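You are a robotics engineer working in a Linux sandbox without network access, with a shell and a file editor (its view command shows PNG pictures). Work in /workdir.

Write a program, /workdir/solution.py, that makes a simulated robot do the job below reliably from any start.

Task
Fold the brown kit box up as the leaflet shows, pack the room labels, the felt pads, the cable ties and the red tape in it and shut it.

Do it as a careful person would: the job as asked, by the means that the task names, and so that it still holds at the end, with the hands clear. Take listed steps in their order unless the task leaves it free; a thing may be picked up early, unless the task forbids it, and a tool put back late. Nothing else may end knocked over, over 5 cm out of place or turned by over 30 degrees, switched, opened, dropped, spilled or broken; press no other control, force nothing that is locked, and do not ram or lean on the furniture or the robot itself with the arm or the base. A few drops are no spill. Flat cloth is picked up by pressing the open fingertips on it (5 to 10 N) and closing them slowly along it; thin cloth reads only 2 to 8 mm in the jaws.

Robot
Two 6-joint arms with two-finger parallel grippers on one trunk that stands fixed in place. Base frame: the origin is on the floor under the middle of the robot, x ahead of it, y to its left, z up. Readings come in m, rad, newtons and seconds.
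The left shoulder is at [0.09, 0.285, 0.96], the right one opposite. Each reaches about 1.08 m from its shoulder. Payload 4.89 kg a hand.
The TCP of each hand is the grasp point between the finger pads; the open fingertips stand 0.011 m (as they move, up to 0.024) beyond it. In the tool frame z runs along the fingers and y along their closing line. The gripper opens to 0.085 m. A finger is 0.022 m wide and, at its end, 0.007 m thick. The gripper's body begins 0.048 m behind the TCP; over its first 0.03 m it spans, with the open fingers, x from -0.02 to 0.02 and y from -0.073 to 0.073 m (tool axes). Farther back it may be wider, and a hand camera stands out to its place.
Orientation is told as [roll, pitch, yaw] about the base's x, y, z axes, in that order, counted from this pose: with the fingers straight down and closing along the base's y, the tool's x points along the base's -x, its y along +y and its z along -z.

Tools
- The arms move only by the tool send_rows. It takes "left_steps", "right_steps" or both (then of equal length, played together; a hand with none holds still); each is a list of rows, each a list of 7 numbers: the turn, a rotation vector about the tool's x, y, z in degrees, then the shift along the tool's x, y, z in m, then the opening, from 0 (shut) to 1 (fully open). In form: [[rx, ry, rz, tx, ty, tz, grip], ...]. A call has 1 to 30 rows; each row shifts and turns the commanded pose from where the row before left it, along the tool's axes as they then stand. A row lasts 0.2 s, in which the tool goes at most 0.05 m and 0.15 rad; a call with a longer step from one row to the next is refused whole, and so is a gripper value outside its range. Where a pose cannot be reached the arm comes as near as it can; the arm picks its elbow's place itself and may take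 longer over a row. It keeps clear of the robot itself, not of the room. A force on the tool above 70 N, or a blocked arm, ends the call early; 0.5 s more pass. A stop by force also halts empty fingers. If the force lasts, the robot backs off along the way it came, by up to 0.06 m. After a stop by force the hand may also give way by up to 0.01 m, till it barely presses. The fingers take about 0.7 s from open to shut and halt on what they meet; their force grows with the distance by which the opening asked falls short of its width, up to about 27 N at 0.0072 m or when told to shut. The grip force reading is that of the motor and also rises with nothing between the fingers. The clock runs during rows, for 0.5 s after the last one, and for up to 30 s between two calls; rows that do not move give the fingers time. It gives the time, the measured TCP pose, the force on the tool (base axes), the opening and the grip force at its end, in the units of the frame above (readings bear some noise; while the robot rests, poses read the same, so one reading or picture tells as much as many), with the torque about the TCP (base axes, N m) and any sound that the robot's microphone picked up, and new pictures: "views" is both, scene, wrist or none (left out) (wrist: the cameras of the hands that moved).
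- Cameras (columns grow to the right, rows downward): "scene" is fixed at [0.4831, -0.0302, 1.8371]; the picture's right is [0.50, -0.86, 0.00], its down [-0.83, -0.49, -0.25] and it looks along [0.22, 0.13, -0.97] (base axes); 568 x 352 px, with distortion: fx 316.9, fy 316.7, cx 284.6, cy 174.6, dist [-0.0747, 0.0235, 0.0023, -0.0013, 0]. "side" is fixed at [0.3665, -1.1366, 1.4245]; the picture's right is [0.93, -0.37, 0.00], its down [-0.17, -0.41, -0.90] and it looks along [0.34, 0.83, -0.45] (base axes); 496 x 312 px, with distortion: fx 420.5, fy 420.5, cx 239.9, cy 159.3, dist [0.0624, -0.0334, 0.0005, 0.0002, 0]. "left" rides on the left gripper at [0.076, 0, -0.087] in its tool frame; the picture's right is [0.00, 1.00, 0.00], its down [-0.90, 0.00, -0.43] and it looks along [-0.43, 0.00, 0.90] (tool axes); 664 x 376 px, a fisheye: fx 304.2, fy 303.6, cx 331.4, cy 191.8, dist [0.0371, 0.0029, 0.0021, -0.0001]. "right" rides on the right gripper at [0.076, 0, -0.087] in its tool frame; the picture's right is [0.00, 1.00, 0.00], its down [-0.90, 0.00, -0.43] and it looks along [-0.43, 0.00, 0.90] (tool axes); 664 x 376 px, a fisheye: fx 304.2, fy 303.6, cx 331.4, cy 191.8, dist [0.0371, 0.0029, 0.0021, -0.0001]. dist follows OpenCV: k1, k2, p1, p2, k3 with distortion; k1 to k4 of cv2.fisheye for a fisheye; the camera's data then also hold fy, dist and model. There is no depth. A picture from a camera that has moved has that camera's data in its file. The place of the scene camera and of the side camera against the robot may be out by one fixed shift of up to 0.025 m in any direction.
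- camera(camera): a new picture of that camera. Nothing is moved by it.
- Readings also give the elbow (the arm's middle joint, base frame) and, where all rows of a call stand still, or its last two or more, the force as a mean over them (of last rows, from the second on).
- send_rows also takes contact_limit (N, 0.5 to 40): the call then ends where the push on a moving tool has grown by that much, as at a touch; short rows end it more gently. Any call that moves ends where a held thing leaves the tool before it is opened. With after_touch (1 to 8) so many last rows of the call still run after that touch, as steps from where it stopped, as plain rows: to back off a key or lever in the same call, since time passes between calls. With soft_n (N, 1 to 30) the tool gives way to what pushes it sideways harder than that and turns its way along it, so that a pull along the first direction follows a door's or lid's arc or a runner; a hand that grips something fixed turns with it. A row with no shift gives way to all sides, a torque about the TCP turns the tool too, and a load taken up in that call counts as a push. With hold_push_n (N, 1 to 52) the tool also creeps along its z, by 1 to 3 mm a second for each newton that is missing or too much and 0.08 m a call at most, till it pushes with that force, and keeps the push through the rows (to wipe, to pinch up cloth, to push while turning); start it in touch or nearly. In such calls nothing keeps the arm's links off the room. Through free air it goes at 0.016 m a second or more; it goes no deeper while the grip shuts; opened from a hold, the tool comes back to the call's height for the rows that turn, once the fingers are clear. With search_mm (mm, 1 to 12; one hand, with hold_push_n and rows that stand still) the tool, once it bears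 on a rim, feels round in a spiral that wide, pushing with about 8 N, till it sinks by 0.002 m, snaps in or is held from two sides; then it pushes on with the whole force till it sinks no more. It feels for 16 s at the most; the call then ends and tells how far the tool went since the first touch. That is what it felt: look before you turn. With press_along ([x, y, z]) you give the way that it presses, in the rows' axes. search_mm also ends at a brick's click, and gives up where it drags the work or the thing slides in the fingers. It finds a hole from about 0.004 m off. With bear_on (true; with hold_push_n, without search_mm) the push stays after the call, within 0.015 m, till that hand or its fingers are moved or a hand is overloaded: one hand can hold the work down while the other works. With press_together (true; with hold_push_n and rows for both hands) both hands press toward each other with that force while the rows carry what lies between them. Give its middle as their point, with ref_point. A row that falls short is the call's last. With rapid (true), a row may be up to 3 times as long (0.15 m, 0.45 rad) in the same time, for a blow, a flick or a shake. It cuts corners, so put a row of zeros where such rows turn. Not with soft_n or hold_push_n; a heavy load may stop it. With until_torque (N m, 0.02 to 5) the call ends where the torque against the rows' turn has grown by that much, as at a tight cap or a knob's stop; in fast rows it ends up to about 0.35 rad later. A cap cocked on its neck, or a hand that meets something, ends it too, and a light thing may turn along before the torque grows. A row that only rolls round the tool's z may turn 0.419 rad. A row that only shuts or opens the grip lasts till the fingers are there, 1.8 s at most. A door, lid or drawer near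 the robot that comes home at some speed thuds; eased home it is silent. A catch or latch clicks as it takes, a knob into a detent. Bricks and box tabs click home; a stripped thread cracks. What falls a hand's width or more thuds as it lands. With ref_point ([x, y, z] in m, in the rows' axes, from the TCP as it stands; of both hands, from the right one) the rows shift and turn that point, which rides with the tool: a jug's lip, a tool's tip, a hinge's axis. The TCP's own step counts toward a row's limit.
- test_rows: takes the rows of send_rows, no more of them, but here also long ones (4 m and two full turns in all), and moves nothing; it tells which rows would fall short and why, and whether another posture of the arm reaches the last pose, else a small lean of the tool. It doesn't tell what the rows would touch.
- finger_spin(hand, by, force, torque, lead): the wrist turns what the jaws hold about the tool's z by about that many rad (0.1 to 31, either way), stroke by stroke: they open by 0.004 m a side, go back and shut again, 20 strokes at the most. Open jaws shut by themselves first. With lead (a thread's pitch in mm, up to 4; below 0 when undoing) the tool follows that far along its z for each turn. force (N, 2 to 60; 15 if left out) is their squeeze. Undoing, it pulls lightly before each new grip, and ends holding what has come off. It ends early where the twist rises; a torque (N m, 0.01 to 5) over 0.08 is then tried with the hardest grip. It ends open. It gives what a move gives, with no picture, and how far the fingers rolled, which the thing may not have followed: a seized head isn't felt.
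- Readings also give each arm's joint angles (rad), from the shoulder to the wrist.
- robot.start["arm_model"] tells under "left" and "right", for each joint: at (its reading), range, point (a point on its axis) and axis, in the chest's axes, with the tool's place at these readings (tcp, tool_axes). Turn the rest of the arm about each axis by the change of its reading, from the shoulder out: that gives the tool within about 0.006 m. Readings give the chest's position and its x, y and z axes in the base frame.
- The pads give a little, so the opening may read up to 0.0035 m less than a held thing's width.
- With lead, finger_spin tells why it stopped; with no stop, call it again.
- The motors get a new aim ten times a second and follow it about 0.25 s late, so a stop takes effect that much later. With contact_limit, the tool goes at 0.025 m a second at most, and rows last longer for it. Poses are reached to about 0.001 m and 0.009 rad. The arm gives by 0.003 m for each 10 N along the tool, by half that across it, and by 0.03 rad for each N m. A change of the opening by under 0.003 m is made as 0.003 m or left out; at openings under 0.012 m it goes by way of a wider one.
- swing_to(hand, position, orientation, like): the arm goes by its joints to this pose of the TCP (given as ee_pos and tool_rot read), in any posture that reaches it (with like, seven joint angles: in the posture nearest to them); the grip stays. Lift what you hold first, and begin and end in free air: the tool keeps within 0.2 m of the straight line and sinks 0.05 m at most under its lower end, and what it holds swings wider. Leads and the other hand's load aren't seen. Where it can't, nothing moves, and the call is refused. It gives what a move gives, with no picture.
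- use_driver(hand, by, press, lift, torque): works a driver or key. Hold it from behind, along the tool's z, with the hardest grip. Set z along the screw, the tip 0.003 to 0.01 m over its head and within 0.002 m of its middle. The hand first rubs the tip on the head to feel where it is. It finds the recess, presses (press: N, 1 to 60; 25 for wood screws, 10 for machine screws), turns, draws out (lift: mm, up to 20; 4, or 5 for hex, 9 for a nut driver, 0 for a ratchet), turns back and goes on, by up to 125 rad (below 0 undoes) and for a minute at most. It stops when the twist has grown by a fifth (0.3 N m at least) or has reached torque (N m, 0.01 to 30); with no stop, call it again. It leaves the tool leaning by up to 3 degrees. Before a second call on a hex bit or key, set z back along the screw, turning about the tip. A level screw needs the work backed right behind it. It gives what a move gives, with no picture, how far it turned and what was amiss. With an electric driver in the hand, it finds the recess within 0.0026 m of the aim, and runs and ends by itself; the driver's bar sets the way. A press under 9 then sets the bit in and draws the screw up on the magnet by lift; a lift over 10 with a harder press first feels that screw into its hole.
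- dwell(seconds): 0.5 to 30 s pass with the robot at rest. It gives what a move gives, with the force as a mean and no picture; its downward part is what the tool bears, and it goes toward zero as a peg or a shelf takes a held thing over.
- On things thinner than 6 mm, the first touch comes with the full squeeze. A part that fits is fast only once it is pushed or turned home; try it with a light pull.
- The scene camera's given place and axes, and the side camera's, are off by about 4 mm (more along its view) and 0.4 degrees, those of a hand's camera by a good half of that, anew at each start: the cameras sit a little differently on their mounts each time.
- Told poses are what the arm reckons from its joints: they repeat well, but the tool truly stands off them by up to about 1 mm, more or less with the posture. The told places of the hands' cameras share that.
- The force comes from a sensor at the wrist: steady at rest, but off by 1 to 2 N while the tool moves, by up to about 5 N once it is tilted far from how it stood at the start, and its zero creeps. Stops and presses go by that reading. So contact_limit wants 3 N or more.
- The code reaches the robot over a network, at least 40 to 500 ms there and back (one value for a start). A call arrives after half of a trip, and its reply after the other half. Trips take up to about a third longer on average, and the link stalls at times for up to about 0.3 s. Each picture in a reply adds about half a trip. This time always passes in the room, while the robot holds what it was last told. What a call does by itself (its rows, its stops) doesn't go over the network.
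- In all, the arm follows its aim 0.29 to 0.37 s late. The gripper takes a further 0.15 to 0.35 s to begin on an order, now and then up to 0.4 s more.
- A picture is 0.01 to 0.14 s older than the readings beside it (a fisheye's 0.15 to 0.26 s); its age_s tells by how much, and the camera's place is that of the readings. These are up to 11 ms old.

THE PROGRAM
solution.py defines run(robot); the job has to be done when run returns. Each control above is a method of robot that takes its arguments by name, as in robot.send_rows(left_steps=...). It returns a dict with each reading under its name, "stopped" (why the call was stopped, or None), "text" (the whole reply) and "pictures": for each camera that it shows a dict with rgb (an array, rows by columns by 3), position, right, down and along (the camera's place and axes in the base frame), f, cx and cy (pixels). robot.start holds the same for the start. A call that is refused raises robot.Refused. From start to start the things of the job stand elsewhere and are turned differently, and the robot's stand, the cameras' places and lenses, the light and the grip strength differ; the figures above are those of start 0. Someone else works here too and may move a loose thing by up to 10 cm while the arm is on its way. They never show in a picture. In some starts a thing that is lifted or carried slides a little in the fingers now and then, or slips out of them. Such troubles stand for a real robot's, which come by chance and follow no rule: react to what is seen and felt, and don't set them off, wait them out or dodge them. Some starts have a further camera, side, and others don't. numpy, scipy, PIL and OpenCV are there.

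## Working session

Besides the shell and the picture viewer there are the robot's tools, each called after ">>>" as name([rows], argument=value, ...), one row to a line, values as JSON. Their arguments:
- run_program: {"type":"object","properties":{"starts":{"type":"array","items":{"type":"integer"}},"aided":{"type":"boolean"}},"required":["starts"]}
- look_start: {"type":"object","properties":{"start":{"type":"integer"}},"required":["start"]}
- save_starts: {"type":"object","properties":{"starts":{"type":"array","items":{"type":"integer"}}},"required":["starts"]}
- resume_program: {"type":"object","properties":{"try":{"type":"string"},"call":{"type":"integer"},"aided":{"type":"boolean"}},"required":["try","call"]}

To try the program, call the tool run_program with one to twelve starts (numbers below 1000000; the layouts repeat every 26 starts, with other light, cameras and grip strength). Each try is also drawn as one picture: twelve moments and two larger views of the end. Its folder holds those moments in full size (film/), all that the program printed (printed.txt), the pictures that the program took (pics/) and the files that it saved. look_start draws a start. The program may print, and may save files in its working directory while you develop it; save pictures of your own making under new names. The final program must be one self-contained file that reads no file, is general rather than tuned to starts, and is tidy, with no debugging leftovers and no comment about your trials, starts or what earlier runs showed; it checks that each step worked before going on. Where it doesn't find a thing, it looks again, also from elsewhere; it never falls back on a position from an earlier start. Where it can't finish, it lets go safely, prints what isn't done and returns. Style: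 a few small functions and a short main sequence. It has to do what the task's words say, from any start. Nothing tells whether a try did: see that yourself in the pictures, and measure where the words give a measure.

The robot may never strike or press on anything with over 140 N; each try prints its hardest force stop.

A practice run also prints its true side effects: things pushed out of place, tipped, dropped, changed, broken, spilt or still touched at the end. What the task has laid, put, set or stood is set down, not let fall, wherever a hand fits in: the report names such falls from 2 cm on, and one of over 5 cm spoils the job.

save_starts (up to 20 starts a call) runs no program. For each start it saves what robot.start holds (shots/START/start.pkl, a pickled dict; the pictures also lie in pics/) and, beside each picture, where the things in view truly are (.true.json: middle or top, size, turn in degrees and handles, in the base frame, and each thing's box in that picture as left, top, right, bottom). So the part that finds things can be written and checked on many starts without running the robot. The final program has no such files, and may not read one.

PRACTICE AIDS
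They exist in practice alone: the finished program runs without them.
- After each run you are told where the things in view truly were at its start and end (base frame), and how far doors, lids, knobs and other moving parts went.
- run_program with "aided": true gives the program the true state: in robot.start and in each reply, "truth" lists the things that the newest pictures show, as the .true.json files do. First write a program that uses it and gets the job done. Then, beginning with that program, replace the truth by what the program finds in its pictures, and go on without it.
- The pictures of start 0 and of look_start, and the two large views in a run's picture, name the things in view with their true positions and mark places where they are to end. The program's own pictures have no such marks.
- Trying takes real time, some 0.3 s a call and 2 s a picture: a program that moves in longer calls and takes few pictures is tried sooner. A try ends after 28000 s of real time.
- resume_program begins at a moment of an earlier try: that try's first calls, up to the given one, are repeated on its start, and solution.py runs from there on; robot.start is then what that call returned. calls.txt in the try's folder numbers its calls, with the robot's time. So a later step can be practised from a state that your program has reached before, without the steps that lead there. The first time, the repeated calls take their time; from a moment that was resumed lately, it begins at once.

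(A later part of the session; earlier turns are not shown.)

View /workdir/view/m0.png

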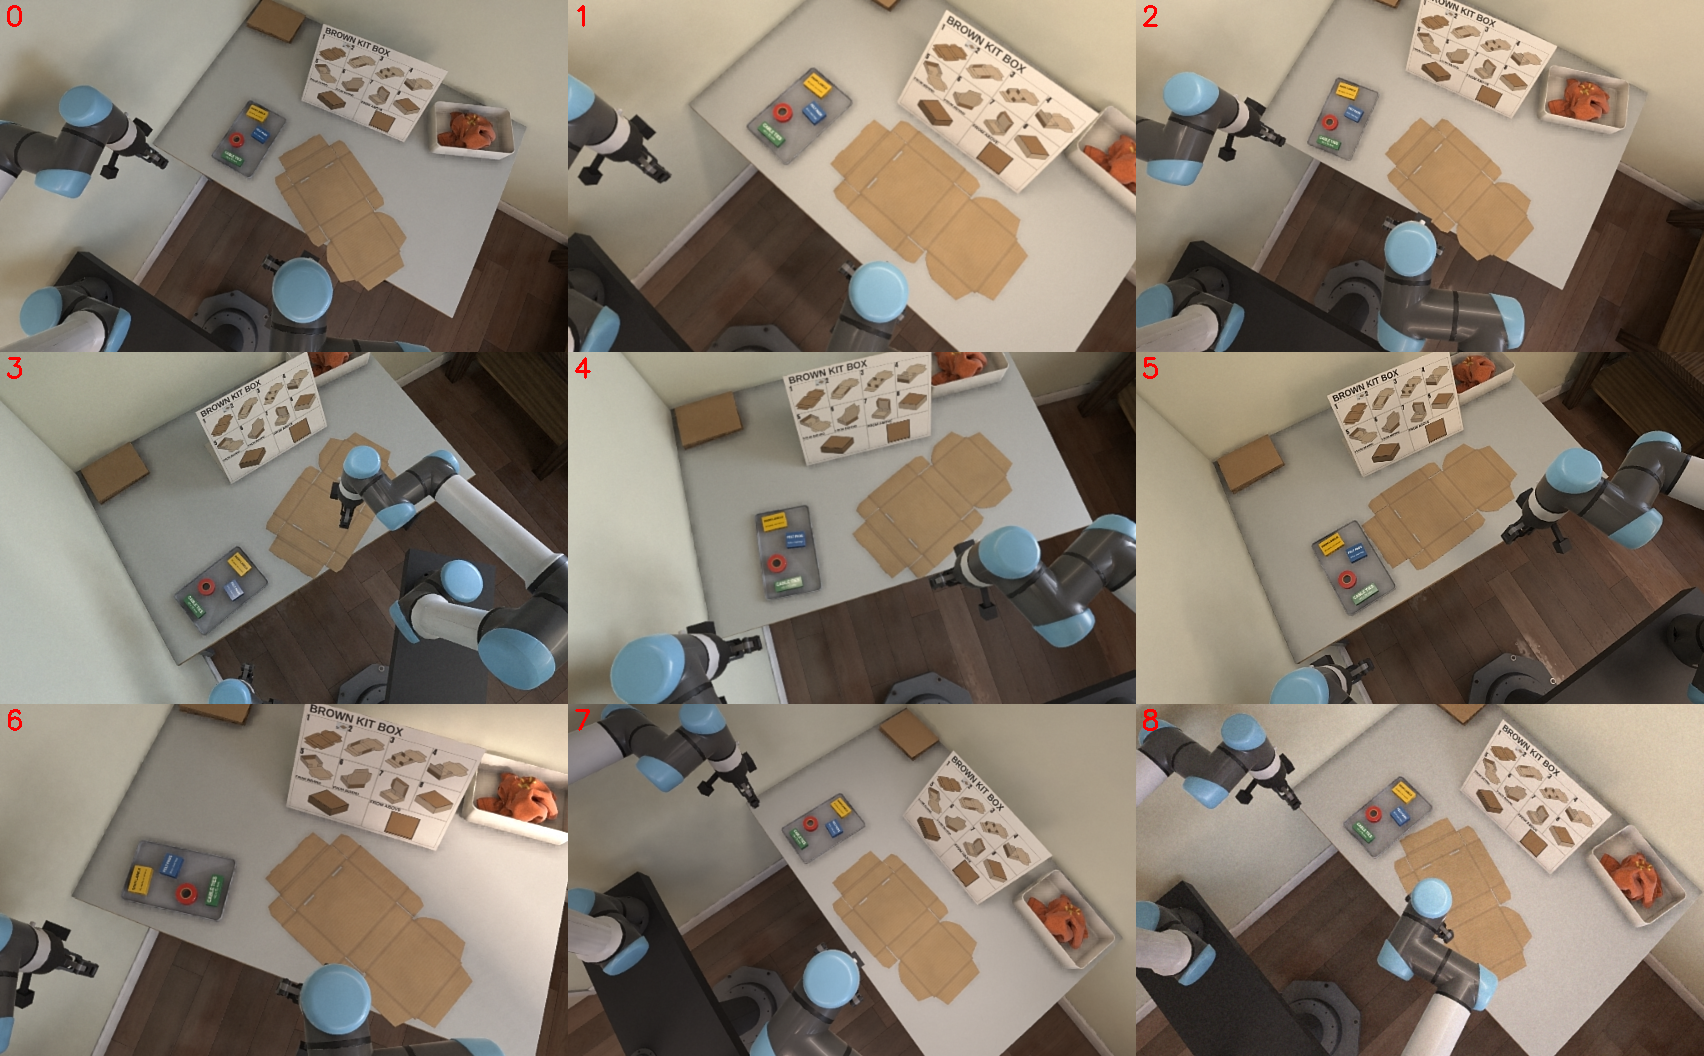

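View /workdir/view/m1.png

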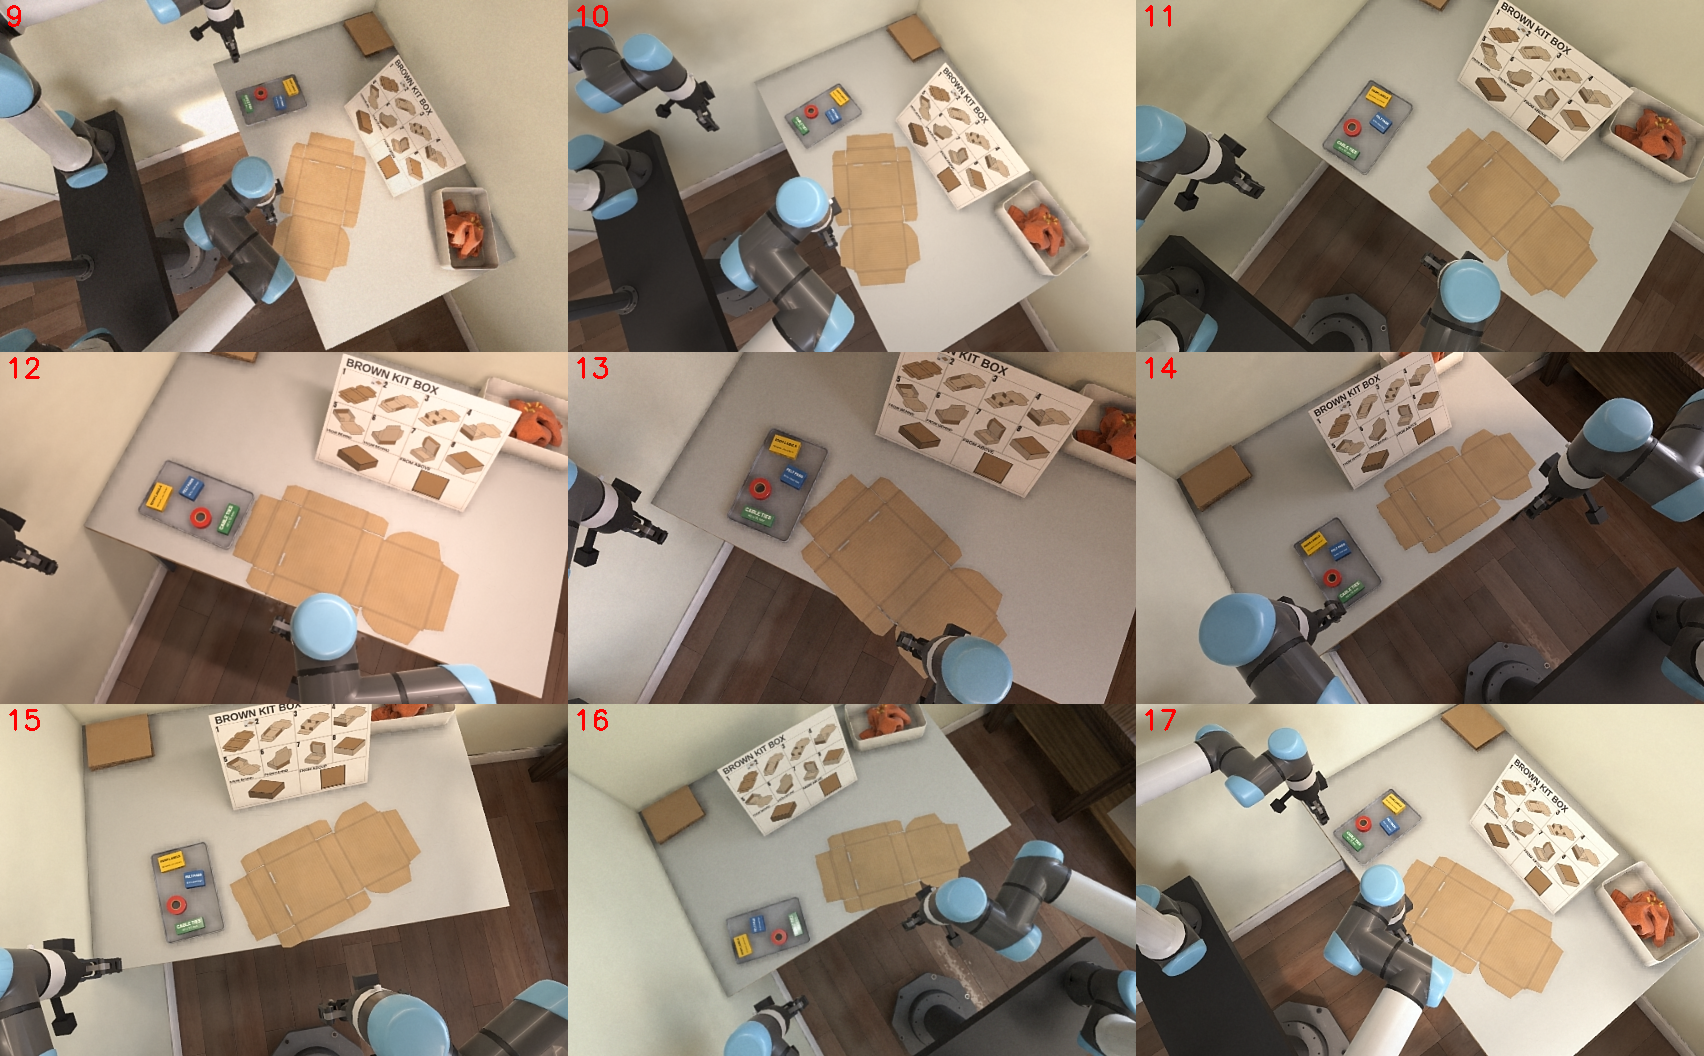

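View /workdir/view/m2.png

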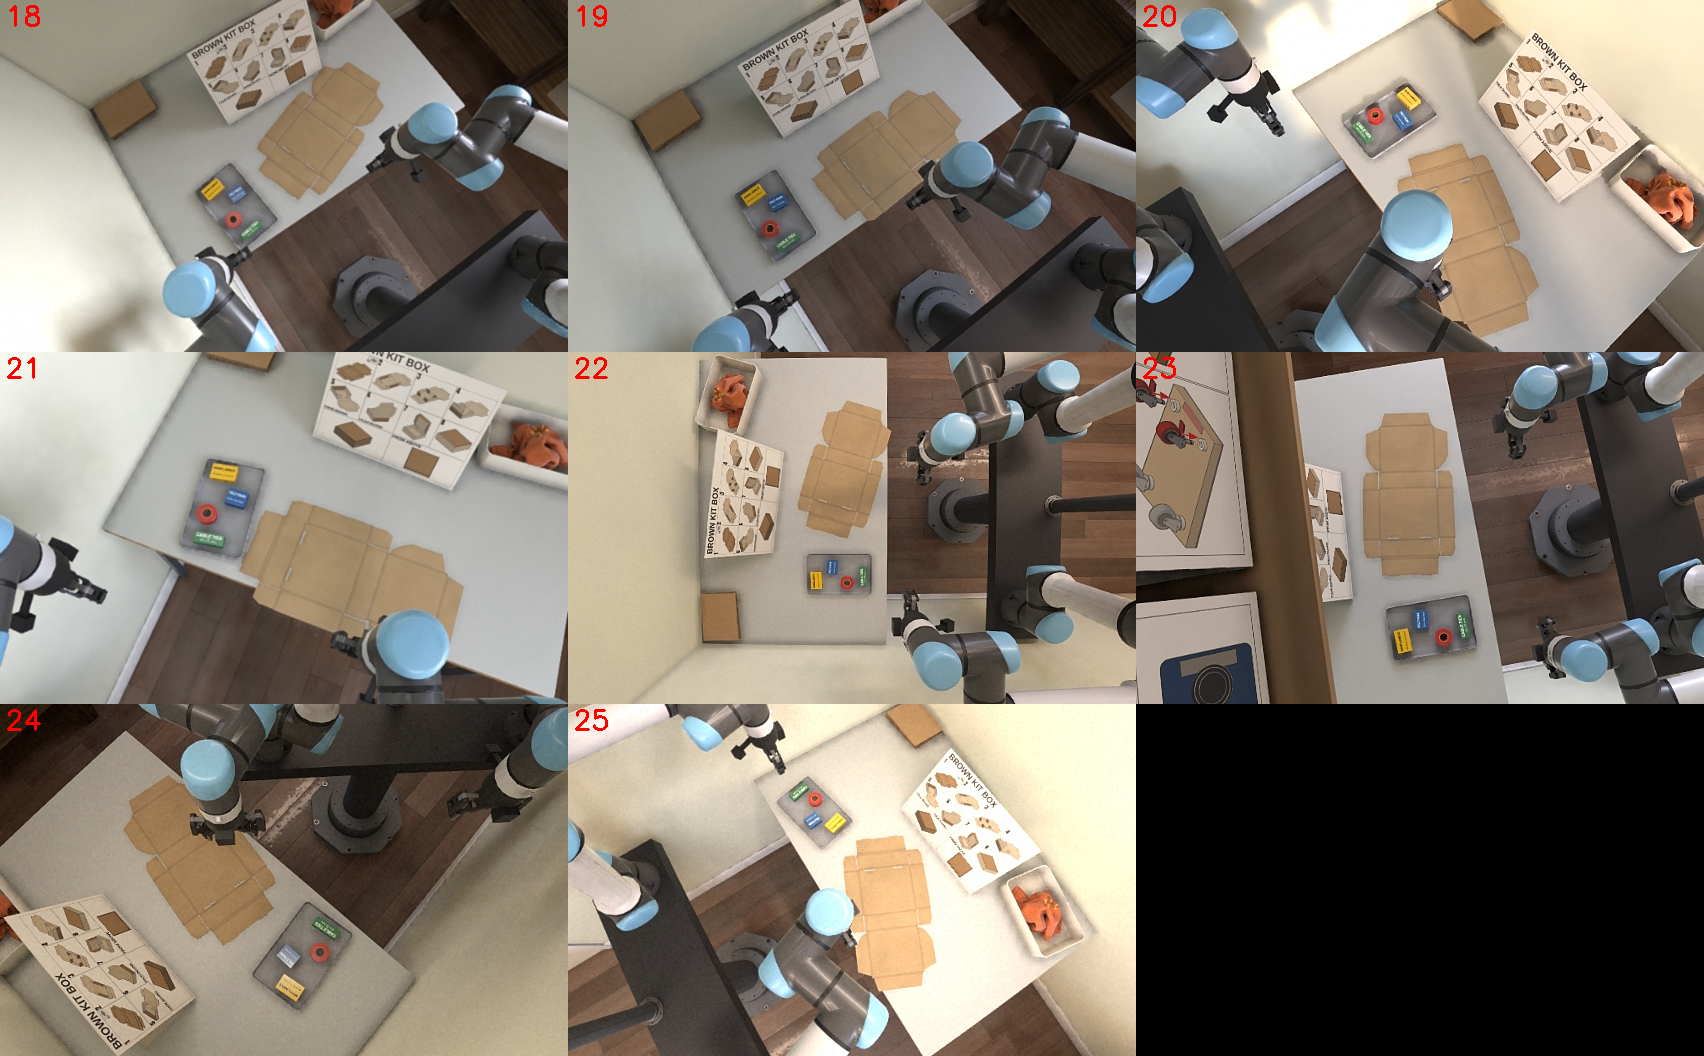

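```bash
cd /workdir; python3 -c "
import json,glob,pickle,numpy as np
for i in range(26):
    T={}
    for c in ['scene','left','right','side']:
        try:
            for t in json.load(open(f'shots/{i}/pics/000_{c}.true.json'))['things']: T[t['name']]=t
        except Exception as e: pass
    s=pickle.load(open(f'shots/{i}/start.pkl','rb'))
    b=T['brown kit box']; f=T['felt pads']
    print(i,len(s['pictures']),'box',b['centre'],b['yaw'],b['size'],'pads',f['centre'],f['yaw'], 'cam',s['pictures']['scene']['position'], [n for n in T if not n.startswith('brown') and n not in('felt pads','red tape','cable ties','room labels')])
"
```

```text
0 4 box [0.773, -0.065, 0.741] 152.0 [0.193, 0.173, 0.003] pads [0.828, 0.255, 0.754] -95.0 cam [ 0.4831 -0.0302  1.8371] ['goods tray']
1 4 box [0.831, 0.005, 0.741] 179.0 [0.193, 0.173, 0.003] pads [0.821, 0.341, 0.754] -97.0 cam [ 0.5226 -0.0824  1.7831] []
2 4 box [0.763, -0.087, 0.741] 165.0 [0.193, 0.173, 0.003] pads [0.803, 0.295, 0.754] -89.0 cam [ 0.5983 -0.0667  1.8155] ['goods tray']
3 4 box [0.459, -0.62, 0.741] 159.0 [0.193, 0.173, 0.003] pads [0.694, -0.305, 0.754] 137.0 cam [ 0.462  -0.0912  2.1431] []
4 4 box [0.788, -0.102, 0.741] -156.0 [0.193, 0.173, 0.003] pads [0.816, 0.289, 0.754] -101.0 cam [0.512  0.182  1.8483] []
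5 4 box [0.816, 0.022, 0.741] -174.0 [0.193, 0.173, 0.003] pads [0.804, 0.287, 0.754] -94.0 cam [0.4547 0.2588 1.7434] ['goods tray']
6 4 box [0.823, -0.036, 0.741] 156.0 [0.193, 0.173, 0.003] pads [0.765, 0.425, 0.754] 3.0 cam [0.5168 0.0304 1.8178] ['goods tray']
7 4 box [0.796, -0.054, 0.741] -175.0 [0.193, 0.173, 0.003] pads [0.81, 0.298, 0.754] -96.0 cam [ 0.5876 -0.1343  1.7739] ['goods tray']
8 4 box [0.805, -0.023, 0.741] 165.0 [0.193, 0.173, 0.003] pads [0.828, 0.255, 0.754] -95.0 cam [ 0.4857 -0.2287  2.1175] []
9 4 box [0.829, -0.036, 0.741] 145.0 [0.193, 0.173, 0.003] pads [0.799, 0.345, 0.754] -98.0 cam [ 0.6    -0.1853  1.7907] ['goods tray']
10 4 box [0.83, -0.028, 0.741] 156.0 [0.193, 0.173, 0.003] pads [0.82, 0.288, 0.754] -88.0 cam [ 0.6309 -0.2042  1.7627] ['goods tray']
11 4 box [0.822, -0.13, 0.741] 170.0 [0.193, 0.173, 0.003] pads [0.795, 0.279, 0.754] -92.0 cam [ 0.528 -0.063  1.848] []
12 4 box [0.803, 0.038, 0.741] 179.0 [0.193, 0.173, 0.003] pads [0.844, 0.412, 0.754] -7.0 cam [ 4.9200e-01 -1.0000e-03  1.8061e+00] []
13 4 box [0.791, 0.053, 0.741] 160.0 [0.193, 0.173, 0.003] pads [0.869, 0.338, 0.754] -92.0 cam [0.5974 0.0374 1.7959] ['goods tray']
14 4 box [0.792, -0.118, 0.741] 177.0 [0.193, 0.173, 0.003] pads [0.828, 0.255, 0.754] -95.0 cam [0.4885 0.2012 1.7647] ['goods tray']
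15 4 box [0.767, -0.038, 0.741] -162.0 [0.193, 0.173, 0.003] pads [0.822, 0.277, 0.754] -90.0 cam [0.5859 0.0627 1.8125] ['goods tray']
16 4 box [0.788, -0.033, 0.741] 164.0 [0.193, 0.173, 0.003] pads [0.815, 0.432, 0.754] -18.0 cam [0.5882 0.1779 1.8451] ['goods tray']
17 4 box [0.784, -0.031, 0.741] -159.0 [0.193, 0.173, 0.003] pads [0.792, 0.34, 0.754] -89.0 cam [ 0.4383 -0.3102  2.0717] ['goods tray']
18 4 box [0.81, -0.044, 0.741] -161.0 [0.193, 0.173, 0.003] pads [0.793, 0.284, 0.754] -88.0 cam [0.5887 0.1975 1.76  ] ['goods tray']
19 4 box [0.746, -0.049, 0.741] -176.0 [0.193, 0.173, 0.003] pads [0.817, 0.296, 0.754] -96.0 cam [0.5503 0.1853 1.7675] ['goods tray']
20 4 box [0.779, 0.016, 0.741] 161.0 [0.193, 0.173, 0.003] pads [0.828, 0.355, 0.754] -95.0 cam [ 0.5006 -0.1642  1.7652] ['goods tray']
21 4 box [0.765, 0.047, 0.741] 180.0 [0.193, 0.173, 0.003] pads [0.855, 0.33, 0.754] -87.0 cam [0.4781 0.0311 1.7964] []
22 4 box [0.796, -0.082, 0.741] 164.0 [0.193, 0.173, 0.003] pads [0.828, 0.255, 0.754] -95.0 cam [0.7623 0.0489 1.8403] ['goods tray']
23 4 box [0.811, -0.09, 0.741] 172.0 [0.193, 0.173, 0.003] pads [0.828, 0.255, 0.754] -95.0 cam [0.8081 0.1699 2.1584] ['goods tray']
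24 4 box [0.464, -0.622, 0.741] 123.0 [0.193, 0.173, 0.003] pads [0.724, -0.402, 0.754] -135.0 cam [ 0.7519 -0.4143  1.8813] []
25 4 box [0.808, -0.068, 0.741] 154.0 [0.193, 0.173, 0.003] pads [0.714, 0.305, 0.754] -174.0 cam [ 0.603  -0.1675  1.8168] ['goods tray']
```

```bash
mkdir -p /workdir/dev; cd /workdir/dev; cat > lib0.py <<'EOF'
import numpy as np, cv2, json, pickle
from scipy.spatial.transform import Rotation as Rot
R0 = np.diag([-1.0, 1.0, -1.0])
def rpy2R(rpy): return Rot.from_euler('xyz', rpy).as_matrix() @ R0
def R2rpy(R): return Rot.from_matrix(R @ R0.T).as_euler('xyz')
class Bot:
    def __init__(s, robot):
        s.r = robot; s.last = robot.start
        s.grip = {h: min(1.0, robot.start[h+'_gripper_width']/0.085) for h in ('left','right')}
    def pose(s, h):
        return np.array(s.last[h+'_ee_pos']), rpy2R(s.last[h+'_tool_rot'])
    def rows(s, h, way, v=0.045, w=0.14):
        p, R = s.pose(h); out = []
        for (q, Q, g) in way:
            q = np.array(q, float); Q = R if Q is None else Q
            g = s.grip[h] if g is None else g
            rv = Rot.from_matrix(R.T @ Q).as_rotvec()
            n = max(1, int(np.ceil(max(np.linalg.norm(q-p)/v, np.linalg.norm(rv)/w))))
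            d = (q-p)/n
            for i in range(n):
                out.append([*np.degrees(rv/n), *(R.T @ d), g])
                R = R @ Rot.from_rotvec(rv/n).as_matrix()
            p = q; s.grip[h] = g
        return [[float(x) for x in r] for r in out]
    def go(s, h, way, v=0.045, w=0.14, **kw):
        rows = s.rows(h, way, v, w)
        views = kw.pop('views', 'none')
        for i in range(0, len(rows), 30):
            s.last = s.r.send_rows(**{h+'_steps': rows[i:i+30]}, views=views if i+30 >= len(rows) else 'none', **kw)
            if s.last['stopped']: print('STOP', s.last['stopped']); break
        return s.last
EOF
cat > e1.py <<'EOF'
def run(robot):
    b = Bot(robot)
    b.go('left', [([0.5,0.45,1.1], None, None)])
    for p, rpy in [([0.85,-0.05,0.98],[0,-0.45,0]), ([0.92,0.05,0.95],[0,-0.45,0]), ([0.92,-0.15,0.95],[0,-0.45,0]),
                   ([0.76,-0.05,0.92],[0,0.44,0]), ([0.68,-0.22,0.92],[0,0.44,0]), ([0.80,0.08,0.86],[0,0.44,0])]:
        r = b.go('right', [(p, rpy2R(rpy), None)], views='both')
        print(p, rpy, r['right_ee_pos'], r['right_tool_rot'])
    print(r['text'])
    print(list(r))
    for t in r['truth']: print(t)
EOF
cat lib0.py e1.py > ../solution.py
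```

```text
(no output)
```

>>> run_program(starts=[0], aided=true)

```text
start 0: the program ran to its end; ended at 21 s after 7 calls; force stops 0; side effects: none; picture: runs/003_start0/film.png
truly, at the start (base frame, m): brown kit box middle [0.773, -0.065, 0.741], turned 152.0 degrees; room labels middle [0.895, 0.31, 0.753], turned -87.0 degrees; brown kit box inside top [0.772, -0.066, 0.743], turned 152.0 degrees; felt pads middle [0.828, 0.255, 0.754], turned -95.0 degrees; cable ties middle [0.7, 0.295, 0.753], turned -88.0 degrees; red tape middle [0.767, 0.32, 0.753], turned -90.0 degrees; brown kit box right back ear middle [0.61, -0.105, 0.741], turned to 0.0 degrees (shut 90.0, open 0.0); brown kit box right lid wing middle [0.565, -0.21, 0.741], turned to 0.0 degrees (shut 90.0, open 0.0); goods tray middle [0.8, 0.285, 0.746], turned -90.0 degrees
truly, at the end (base frame, m): brown kit box middle [0.773, -0.065, 0.741], turned 152.0 degrees; room labels middle [0.895, 0.31, 0.753], turned -87.0 degrees; brown kit box inside top [0.772, -0.066, 0.743], turned 152.0 degrees; felt pads middle [0.828, 0.255, 0.754], turned -95.0 degrees; cable ties middle [0.7, 0.295, 0.753], turned -88.0 degrees; red tape middle [0.767, 0.32, 0.753], turned -90.0 degrees; brown kit box front wall middle [0.827, 0.036, 0.741], turned to -0.0 degrees (shut 90.0, open 0.0); brown kit box right side middle [0.663, -0.006, 0.741], turned to 0.0 degrees (shut 90.0, open 0.0); brown kit box wall top middle [0.842, 0.063, 0.741], turned to -0.0 degrees (shut 90.0, open 0.0); brown kit box right front ear middle [0.717, 0.093, 0.741], turned to -0.0 degrees (shut 90.0, open 0.0); brown kit box inner wall middle [0.856, 0.09, 0.741], turned to -0.0 degrees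 (shut 90.0, open 0.0); brown kit box back wall middle [0.718, -0.165, 0.741], turned to -0.0 degrees (shut 90.0, open 0.0); brown kit box left side middle [0.882, -0.124, 0.741], turned to -0.0 degrees (shut 90.0, open 0.0); brown kit box left front ear middle [0.935, -0.025, 0.741], turned to -0.0 degrees (shut 90.0, open 0.0); brown kit box right back ear middle [0.61, -0.105, 0.741], turned to 0.0 degrees (shut 90.0, open 0.0); brown kit box left back ear middle [0.828, -0.223, 0.741], turned to 0.0 degrees (shut 90.0, open 0.0)
truly, parts that move: brown kit box right back ear turns from 90 (shut) to 0 (open) degrees: 0 at the start, 0 to 0 on the way, 0 at the end; brown kit box right lid wing turns from 90 (shut) to 0 (open) degrees: 0 at the start, 0 to 0 on the way, 0 at the end; brown kit box left side turns from 90 (shut) to 0 (open) degrees: -0 at the start, -0 to -0 on the way, -0 at the end; brown kit box front wall turns from 90 (shut) to 0 (open) degrees: -0 at the start, -0 to -0 on the way, -0 at the end; brown kit box left front ear turns from 90 (shut) to 0 (open) degrees: -0 at the start, -0 to -0 on the way, -0 at the end; brown kit box wall top turns from 90 (shut) to 0 (open) degrees: -0 at the start, -0 to -0 on the way, -0 at the end; brown kit box inner wall turns from 90 (shut) to 0 (open) degrees: -0 at the start, -0 to -0 on the way, -0 at the end; brown kit box left back ear turns from 90 (shut) to 0 (open) degrees: 0 at the start, 0 to 0 on the way, 0 at the end
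, 'yaw': 152.0}
{'name': 'felt pads', 'centre': [0.828, 0.255, 0.754], 'size': [0.055, 0.045, 0.02], 'yaw': -95.0, 'tilt': 0, 'foot_top_z': [0.744, 0.764]}
{'name': 'cable ties', 'centre': [0.7, 0.295, 0.753], 'size': [0.08, 0.03, 0.018], 'yaw': -88.0, 'tilt': 0, 'foot_top_z': [0.744, 0.762]}
{'name': 'red tape', 'centre': [0.767, 0.32, 0.753], 'size': [0.054, 0.054, 0.019], 'yaw': -90.0, 'tilt': 0, 'foot_top_z': [0.744, 0.763]}
{'name': 'brown kit box front wall', 'centre': [0.827, 0.036, 0.741], 'moves': 'turns', 'axis': [0.88, -0.48, 0.0], 'pivot': [0.814, 0.012, 0.741], 'now': -0.0, 'shut_open': [90.0, 0.0]}
{'name': 'brown kit box right side', 'centre': [0.663, -0.006, 0.741], 'moves': 'turns', 'axis': [0.48, 0.88, 0.0], 'pivot': [0.688, -0.019, 0.741], 'now': 0.0, 'shut_open': [90.0, 0.0]}
{'name': 'brown kit box wall top', 'centre': [0.842, 0.063, 0.741], 'moves': 'turns', 'axis': [0.88, -0.48, 0.0], 'pivot': [0.84, 0.06, 0.741], 'now': -0.0, 'shut_open': [90.0, 0.0]}
{'name': 'brown kit box right front ear', 'centre': [0.717, 0.093, 0.741], 'handles': [[0.732, 0.111, 0.741]], 'moves': 'turns', 'axis': [0.88, -0.48, 0.0], 'pivot': [0.702, 0.068, 0.741], 'now': -0.0, 'shut_open': [90.0, 0.0]}
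{'name': 'brown kit box inner wall', 'centre': [0.856, 0.09, 0.741], 'handles': [[0.865, 0.107, 0.741]], 'moves': 'turns', 'axis': [0.88, -0.48, 0.0], 'pivot': [0.843, 0.066, 0.741], 'now': -0.0, 'shut_open': [90.0, 0.0]}
{'name': 'brown kit box back wall', 'centre': [0.718, -0.165, 0.741], 'moves': 'turns', 'axis': [-0.88, 0.48, 0.0], 'pivot': [0.731, -0.141, 0.741], 'now': -0.0, 'shut_open': [90.0, 0.0]}
{'name': 'brown kit box left side', 'centre': [0.882, -0.124, 0.741], 'moves': 'turns', 'axis': [-0.48, -0.88, 0.0], 'pivot': [0.857, -0.111, 0.741], 'now': -0.0, 'shut_open': [90.0, 0.0]}
{'name': 'brown kit box left front ear', 'centre': [0.935, -0.025, 0.741], 'handles': [[0.936, 0.0, 0.741]], 'moves': 'turns', 'axis': [0.88, -0.48, 0.0], 'pivot': [0.922, -0.051, 0.741], 'now': -0.0, 'shut_open': [90.0, 0.0]}
{'name': 'brown kit box right back ear', 'centre': [0.61, -0.105, 0.741], 'handles': [[0.603, -0.127, 0.741]], 'moves': 'turns', 'axis': [-0.88, 0.48, 0.0], 'pivot': [0.623, -0.078, 0.741], 'now': 0.0, 'shut_open': [90.0, 0.0]}
{'name': 'brown kit box left back ear', 'centre': [0.828, -0.223, 0.741], 'handles': [[0.808, -0.237, 0.741]], 'moves': 'turns', 'axis': [-0.88, 0.48, 0.0], 'pivot': [0.843, -0.197, 0.741], 'now': 0.0, 'shut_open': [90.0, 0.0]}
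```

```bash
cd /workdir/runs/003_start0; ls . pics film; head -c 2500 printed.txt; cat calls.txt
```

```text
.:
calls.txt
film
film.png
pics
printed.txt
solution.py

film:
00_0s.png
01_5s.png
02_5s.png
03_7s.png
04_10s.png
05_10s.png
06_14s.png
07_14s.png
08_17s.png
09_20s.png
10_20s.png
11_21s.png

pics:
000_left.json
000_left.png
000_right.json
000_right.png
000_scene.json
000_scene.png
000_side.json
000_side.png
002_right.json
002_right.png
002_scene.json
002_scene.png
003_right.json
003_right.png
003_scene.json
003_scene.png
004_right.json
004_right.png
004_scene.json
004_scene.png
005_right.json
005_right.png
005_scene.json
005_scene.png
006_right.json
006_right.png
006_scene.json
006_scene.png
007_right.json
007_right.png
007_scene.json
007_scene.png
[0.85, -0.05, 0.98] [0, -0.45, 0] [0.8496, -0.0498, 0.9803] [-0.002, -0.45, 0.004]
[0.92, 0.05, 0.95] [0, -0.45, 0] [0.9204, 0.0497, 0.9498] [-0.002, -0.449, -0.003]
[0.92, -0.15, 0.95] [0, -0.45, 0] [0.9206, -0.1485, 0.9491] [0.002, -0.452, -0.004]
[0.76, -0.05, 0.92] [0, 0.44, 0] [0.7592, -0.0521, 0.9207] [0.002, 0.44, 0.002]
[0.68, -0.22, 0.92] [0, 0.44, 0] [0.6812, -0.2192, 0.9196] [0.002, 0.44, 0.002]
[0.8, 0.08, 0.86] [0, 0.44, 0] [0.7602, -0.0143, 0.8772] [0.002, 0.436, 0.002]
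clock: 20.1
left_ee_pos: [0.4997, 0.4503, 1.1]
left_tool_rot: [0.0, 0.0, 0.0]
left_force: [0.5, -0.3, 0.3]
left_moment: [0.05, 0.07, -0.02]
left_gripper_width: 0.0852
left_finger_force: 0.1
left_joint angles: [-0.377, -0.166, 0.0, 1.831, 1.665, 1.571, -0.377]
left_elbow: [-0.0031, 0.3879, 1.3791]
right_ee_pos: [0.7602, -0.0143, 0.8772]
right_tool_rot: [0.002, 0.436, 0.002]
right_force: [0.8, -0.3, 0.9]
right_moment: [0.03, -0.01, 0.02]
right_gripper_width: 0.0852
right_finger_force: 0.1
right_joint angles: [0.318, 1.342, 0.0, 0.019, 0.946, 1.438, 0.288]
right_elbow: [0.451, -0.2838, 1.056]
right hand out of reach, approached as far as the arm can: row 6 (row 6: joint 3 at its end (1 is at the shoulder); short by 0.022 m and 0.0 rad)
right joints allow a turn about the tool's z of: [2.618, -3.316]
chest position: [-0.0, 0.0, 0.9602]
chest axes: [[1.0, 0.0001, -0.0001], [-0.0001, 1.0, 0.0], [0.0001, 0.0, 1.0]]
['stopped', 'text', 'clock', 'left_ee_pos', 'left_tool_rot', 'left_force', 'left_moment', 'left_gripper_width', 'left_finger_force', 'left_joint angles', 'left_elbow', 'right_ee_pos', 'right_tool_rot', 'right_force', 'right_moment', 'right_gripper_width', 'right_finger_force', 'right_joint angles', 'right_elbow', 'right hand out of reach, approached as far as the arm can', "right joints allow a turn about the tool's z of", 'chest position', 'chest axes', 'truth', 'pictures']
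{'name': 'brown kit box', 'centre': [0.773, -0.065, 0.741], 'size': [0.193, 0.173, 0.003], 'yaw': 152.0, 'tilt': 0, 'foot_top_z': [0.74, 0.743]}
{'name': 'room labels', 'centre': [0.895, 0.31, 0.753], 'size': [0.07, 0.045, 0.018], 'yaw': -87.0, 'tilt': 0, 'foot_top_z': [0.744, 0.762]}
{'name': 'brown kit box inside', 'top': [0.772, -0.066, 0.743], 'size': [0.166, 0.136], 'yaw': 152.0}
{'name': 'felt pads', 'centre': [0.828, 0.255, 0.754], 'size': [0.055, 0.045, 0.02], 'yaw': -95.0, 'tilt': 0, 'foot_top_z': [0.744, 0.764]}
{'name': 'cable ties', 'centre': [0.7, 0.295, 0.753], 'size': [0.08, 0.03, 0.018]1 1.3 s send_rows
2 4.6 s send_rows
3 7.0 s send_rows
4 10.3 s send_rows
5 14.1 s send_rows
6 17.5 s send_rows
7 20.1 s send_rows
```

```bash
cd /workdir/runs/003_start0/pics; python3 -c "
import cv2,numpy as np
a=[cv2.imread(f'00{i}_right.png') for i in range(2,8)]
cv2.imwrite('/workdir/view/a.png',np.vstack([np.hstack(a[0:2]),np.hstack(a[2:4]),np.hstack(a[4:6])]))
"
```

```text
(no output)
```

View /workdir/view/a.png

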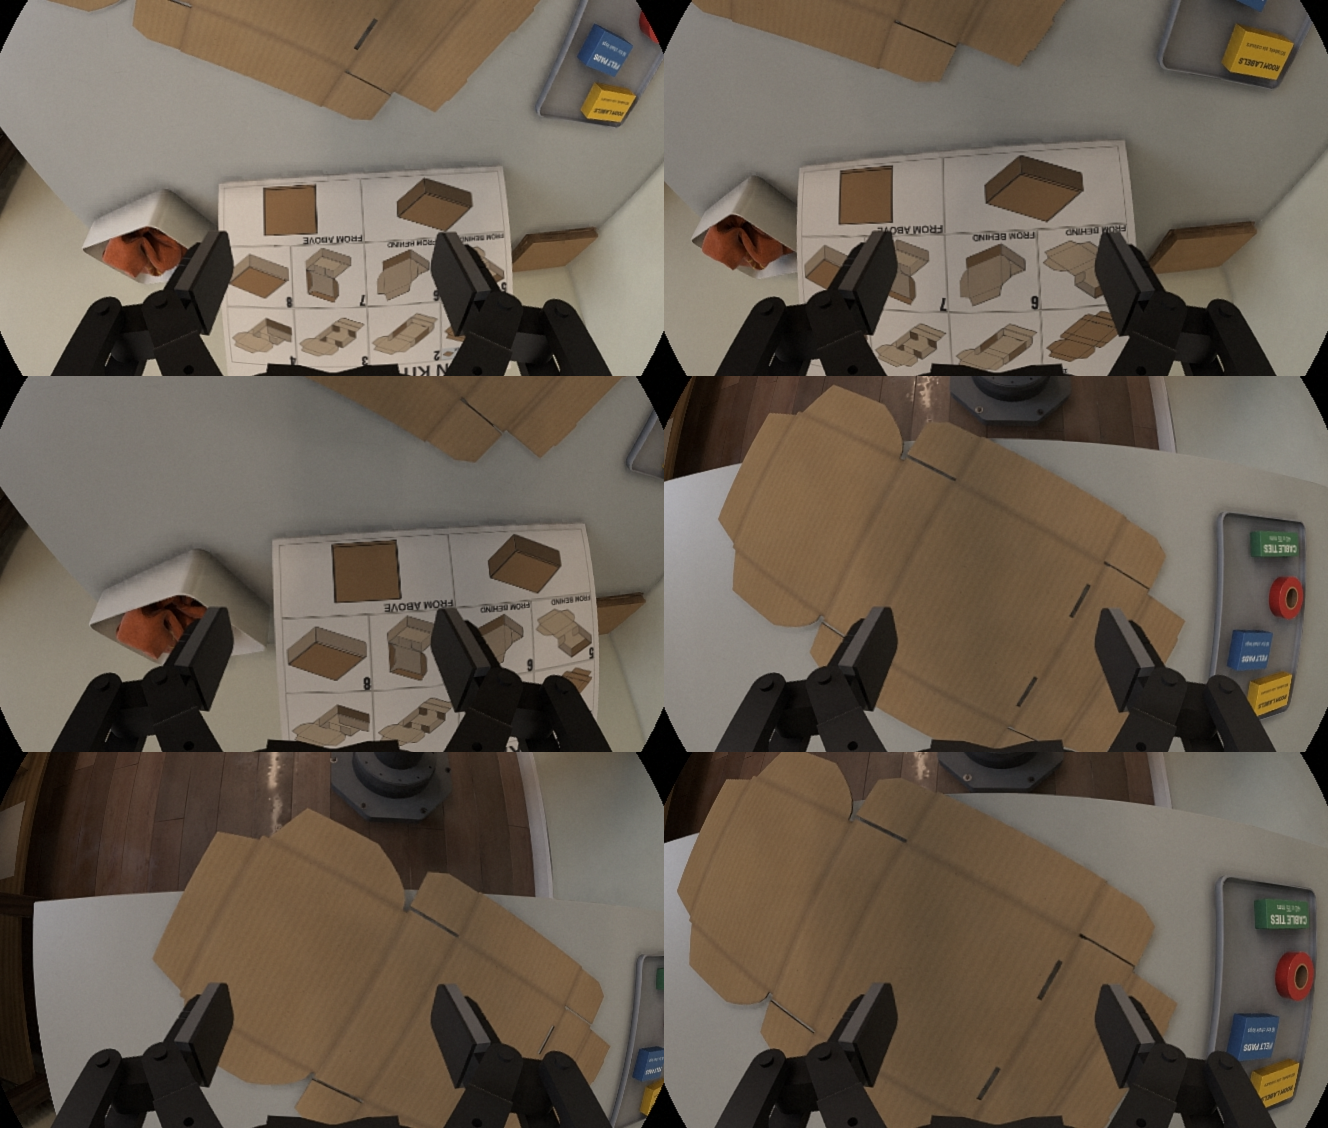

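```bash
cd /workdir/dev; cat > e1.py <<'EOF'
def run(robot):
    b = Bot(robot)
    b.go('left', [([0.5,0.45,1.1], None, None)])
    for p, rpy in [([0.95,-0.1,1.05],[0,-1.1,0]), ([1.03,-0.02,1.04],[0,-1.1,0]), ([1.03,-0.2,1.04],[0,-1.1,0]),
                   ([1.02,-0.2,0.95],[0,-1.1,0]), ([1.02,-0.02,0.95],[0,-1.1,0]), ([0.99,-0.1,0.88],[0,-1.1,0])]:
        r = b.go('right', [(p, rpy2R(rpy), None)], views='wrist', contact_limit=None) if False else b.go('right', [(p, rpy2R(rpy), None)], views='wrist')
        print(p, rpy, r['right_ee_pos'], r['right_tool_rot'])
EOF
cat lib0.py e1.py > ../solution.py
```

```text
(no output)
```

>>> run_program(starts=[0])

```text
start 0: the program ran to its end; ended at 14 s after 7 calls; force stops 0; side effects: none; picture: runs/004_start0/film.png
truly, at the start (base frame, m): brown kit box middle [0.773, -0.065, 0.741], turned 152.0 degrees; room labels middle [0.895, 0.31, 0.753], turned -87.0 degrees; brown kit box inside top [0.772, -0.066, 0.743], turned 152.0 degrees; felt pads middle [0.828, 0.255, 0.754], turned -95.0 degrees; cable ties middle [0.7, 0.295, 0.753], turned -88.0 degrees; red tape middle [0.767, 0.32, 0.753], turned -90.0 degrees; brown kit box right back ear middle [0.61, -0.105, 0.741], turned to 0.0 degrees (shut 90.0, open 0.0); brown kit box right lid wing middle [0.565, -0.21, 0.741], turned to 0.0 degrees (shut 90.0, open 0.0); goods tray middle [0.8, 0.285, 0.746], turned -90.0 degrees
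truly, at the end (base frame, m): brown kit box middle [0.773, -0.065, 0.741], turned 152.0 degrees; room labels middle [0.895, 0.31, 0.753], turned -87.0 degrees; brown kit box inside top [0.772, -0.066, 0.743], turned 152.0 degrees; felt pads middle [0.828, 0.255, 0.754], turned -95.0 degrees; cable ties middle [0.7, 0.295, 0.753], turned -88.0 degrees; red tape middle [0.767, 0.32, 0.753], turned -90.0 degrees; brown kit box left front ear middle [0.935, -0.025, 0.741], turned to -0.0 degrees (shut 90.0, open 0.0); brown kit box left side middle [0.882, -0.124, 0.741], turned to -0.0 degrees (shut 90.0, open 0.0); leaflet middle [1.151, -0.002, 0.873], turned -84.0 degrees; brown kit box left back ear middle [0.828, -0.223, 0.741], turned to 0.0 degrees (shut 90.0, open 0.0); brown kit box front wall middle [0.827, 0.036, 0.741], turned to -0.0 degrees (shut 90.0, open 0.0); brown kit box wall top middle [0.842, 0.063, 0.741], turned to -0.0 degrees (shut 90.0, open 0.0); brown kit box inner wall middle [0.856, 0.09, 0.741], turned to -0.0 degrees (shut 90.0, open 0.0); brown kit box back wall middle [0.718, -0.165, 0.741], turned to -0.0 degrees (shut 90.0, open 0.0); brown kit box left lid wing middle [0.764, -0.318, 0.741], turned to 0.0 degrees (shut 90.0, open 0.0); brown kit box right front ear middle [0.717, 0.093, 0.741], turned to -0.0 degrees (shut 90.0, open 0.0)
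truly, parts that move: brown kit box right back ear turns from 90 (shut) to 0 (open) degrees: 0 at the start, 0 to 0 on the way, 0 at the end; brown kit box right lid wing turns from 90 (shut) to 0 (open) degrees: 0 at the start, 0 to 0 on the way, 0 at the end; brown kit box left side turns from 90 (shut) to 0 (open) degrees: -0 at the start, -0 to -0 on the way, -0 at the end; brown kit box left front ear turns from 90 (shut) to 0 (open) degrees: -0 at the start, -0 to -0 on the way, -0 at the end; brown kit box left back ear turns from 90 (shut) to 0 (open) degrees: 0 at the start, 0 to 0 on the way, 0 at the end; brown kit box front wall turns from 90 (shut) to 0 (open) degrees: -0 at the start, -0 to -0 on the way, -0 at the end; brown kit box wall top turns from 90 (shut) to 0 (open) degrees: -0 at the start, -0 to -0 on the way, -0 at the end; brown kit box inner wall turns from 90 (shut) to 0 (open) degrees: -0 at the start, -0 to -0 on the way, -0 at the end
[0.95, -0.1, 1.05] [0, -1.1, 0] [0.9495, -0.1002, 1.0498] [0.002, -1.096, 0.0]
[1.03, -0.02, 1.04] [0, -1.1, 0] [1.03, -0.0201, 1.041] [-0.007, -1.101, 0.005]
[1.03, -0.2, 1.04] [0, -1.1, 0] [1.0306, -0.2001, 1.0386] [-0.004, -1.107, 0.006]
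[1.02, -0.2, 0.95] [0, -1.1, 0] [1.0199, -0.1995, 0.9508] [0.012, -1.103, -0.009]
[1.02, -0.02, 0.95] [0, -1.1, 0] [1.0204, -0.0202, 0.9503] [0.003, -1.093, -0.012]
[0.99, -0.1, 0.88] [0, -1.1, 0] [0.9904, -0.1001, 0.8799] [-0.01, -1.101, 0.014]
```

```bash
cd /workdir/runs/004_start0/pics; python3 -c "
import cv2,numpy as np
a=[cv2.imread(f'00{i}_right.png')[::-1,::-1] for i in range(2,8)]
cv2.imwrite('/workdir/view/a.png',np.vstack([np.hstack(a[0:2]),np.hstack(a[2:4]),np.hstack(a[4:6])]))
"
```

```text
[ WARN:0@0.043] global loadsave.cpp:275 findDecoder imread_('004_right.png'): can't open/read file: check file path/integrity
Traceback (most recent call last):
  File "<string>", line 3, in <module>
    a=[cv2.imread(f'00{i}_right.png')[::-1,::-1] for i in range(2,8)]
       ~~~~~~~~~~~~~~~~~~~~~~~~~~~~~~^^^^^^^^^^^
TypeError: 'NoneType' object is not subscriptable
```

View /workdir/view/a.png

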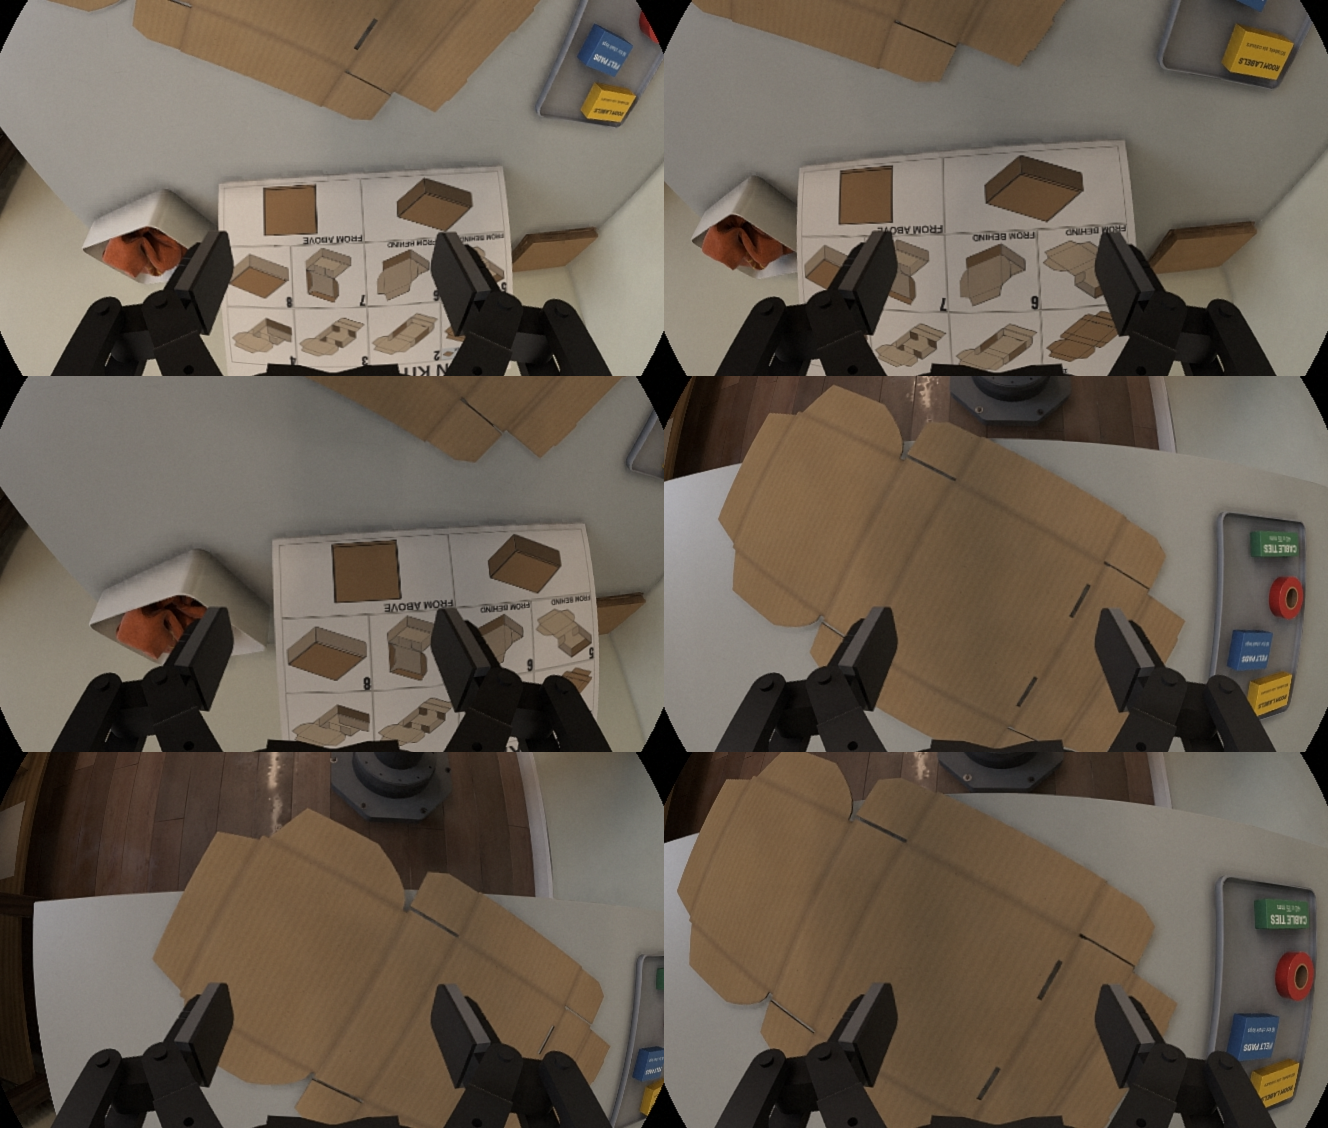

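```bash
cd /workdir/runs/004_start0/pics; ls; cat > /workdir/dev/mont.py <<'EOF'
import sys,cv2,numpy as np
# usage: mont.py out cols scale [flip] files...
out,cols,sc=sys.argv[1],int(sys.argv[2]),float(sys.argv[3]); fs=sys.argv[4:]
flip=fs[0]=='flip'
if flip: fs=fs[1:]
a=[]
for f in fs:
    im=cv2.imread(f)
    if flip: im=im[::-1,::-1].copy()
    im=cv2.resize(im,None,fx=sc,fy=sc,interpolation=cv2.INTER_AREA if sc<1 else cv2.INTER_CUBIC)
    cv2.putText(im,f.split('/')[-1][:-4],(4,14),0,0.5,(0,255,255),1)
    a.append(im)
H=max(i.shape[0] for i in a);W=max(i.shape[1] for i in a)
a=[np.pad(i,((0,H-i.shape[0]),(0,W-i.shape[1]),(0,0))) for i in a]
while len(a)%cols: a.append(a[0]*0)
cv2.imwrite(out,np.vstack([np.hstack(a[i:i+cols]) for i in range(0,len(a),cols)]))
EOF
python3 /workdir/dev/mont.py /workdir/view/a.png 2 1 flip 00[2-9]_right.png
```

```text
000_left.json
000_left.png
000_right.json
000_right.png
000_scene.json
000_scene.png
000_side.json
000_side.png
002_right.json
002_right.png
003_right.json
003_right.png
005_right.json
005_right.png
006_right.json
006_right.png
007_right.json
007_right.png
009_right.json
009_right.png
```

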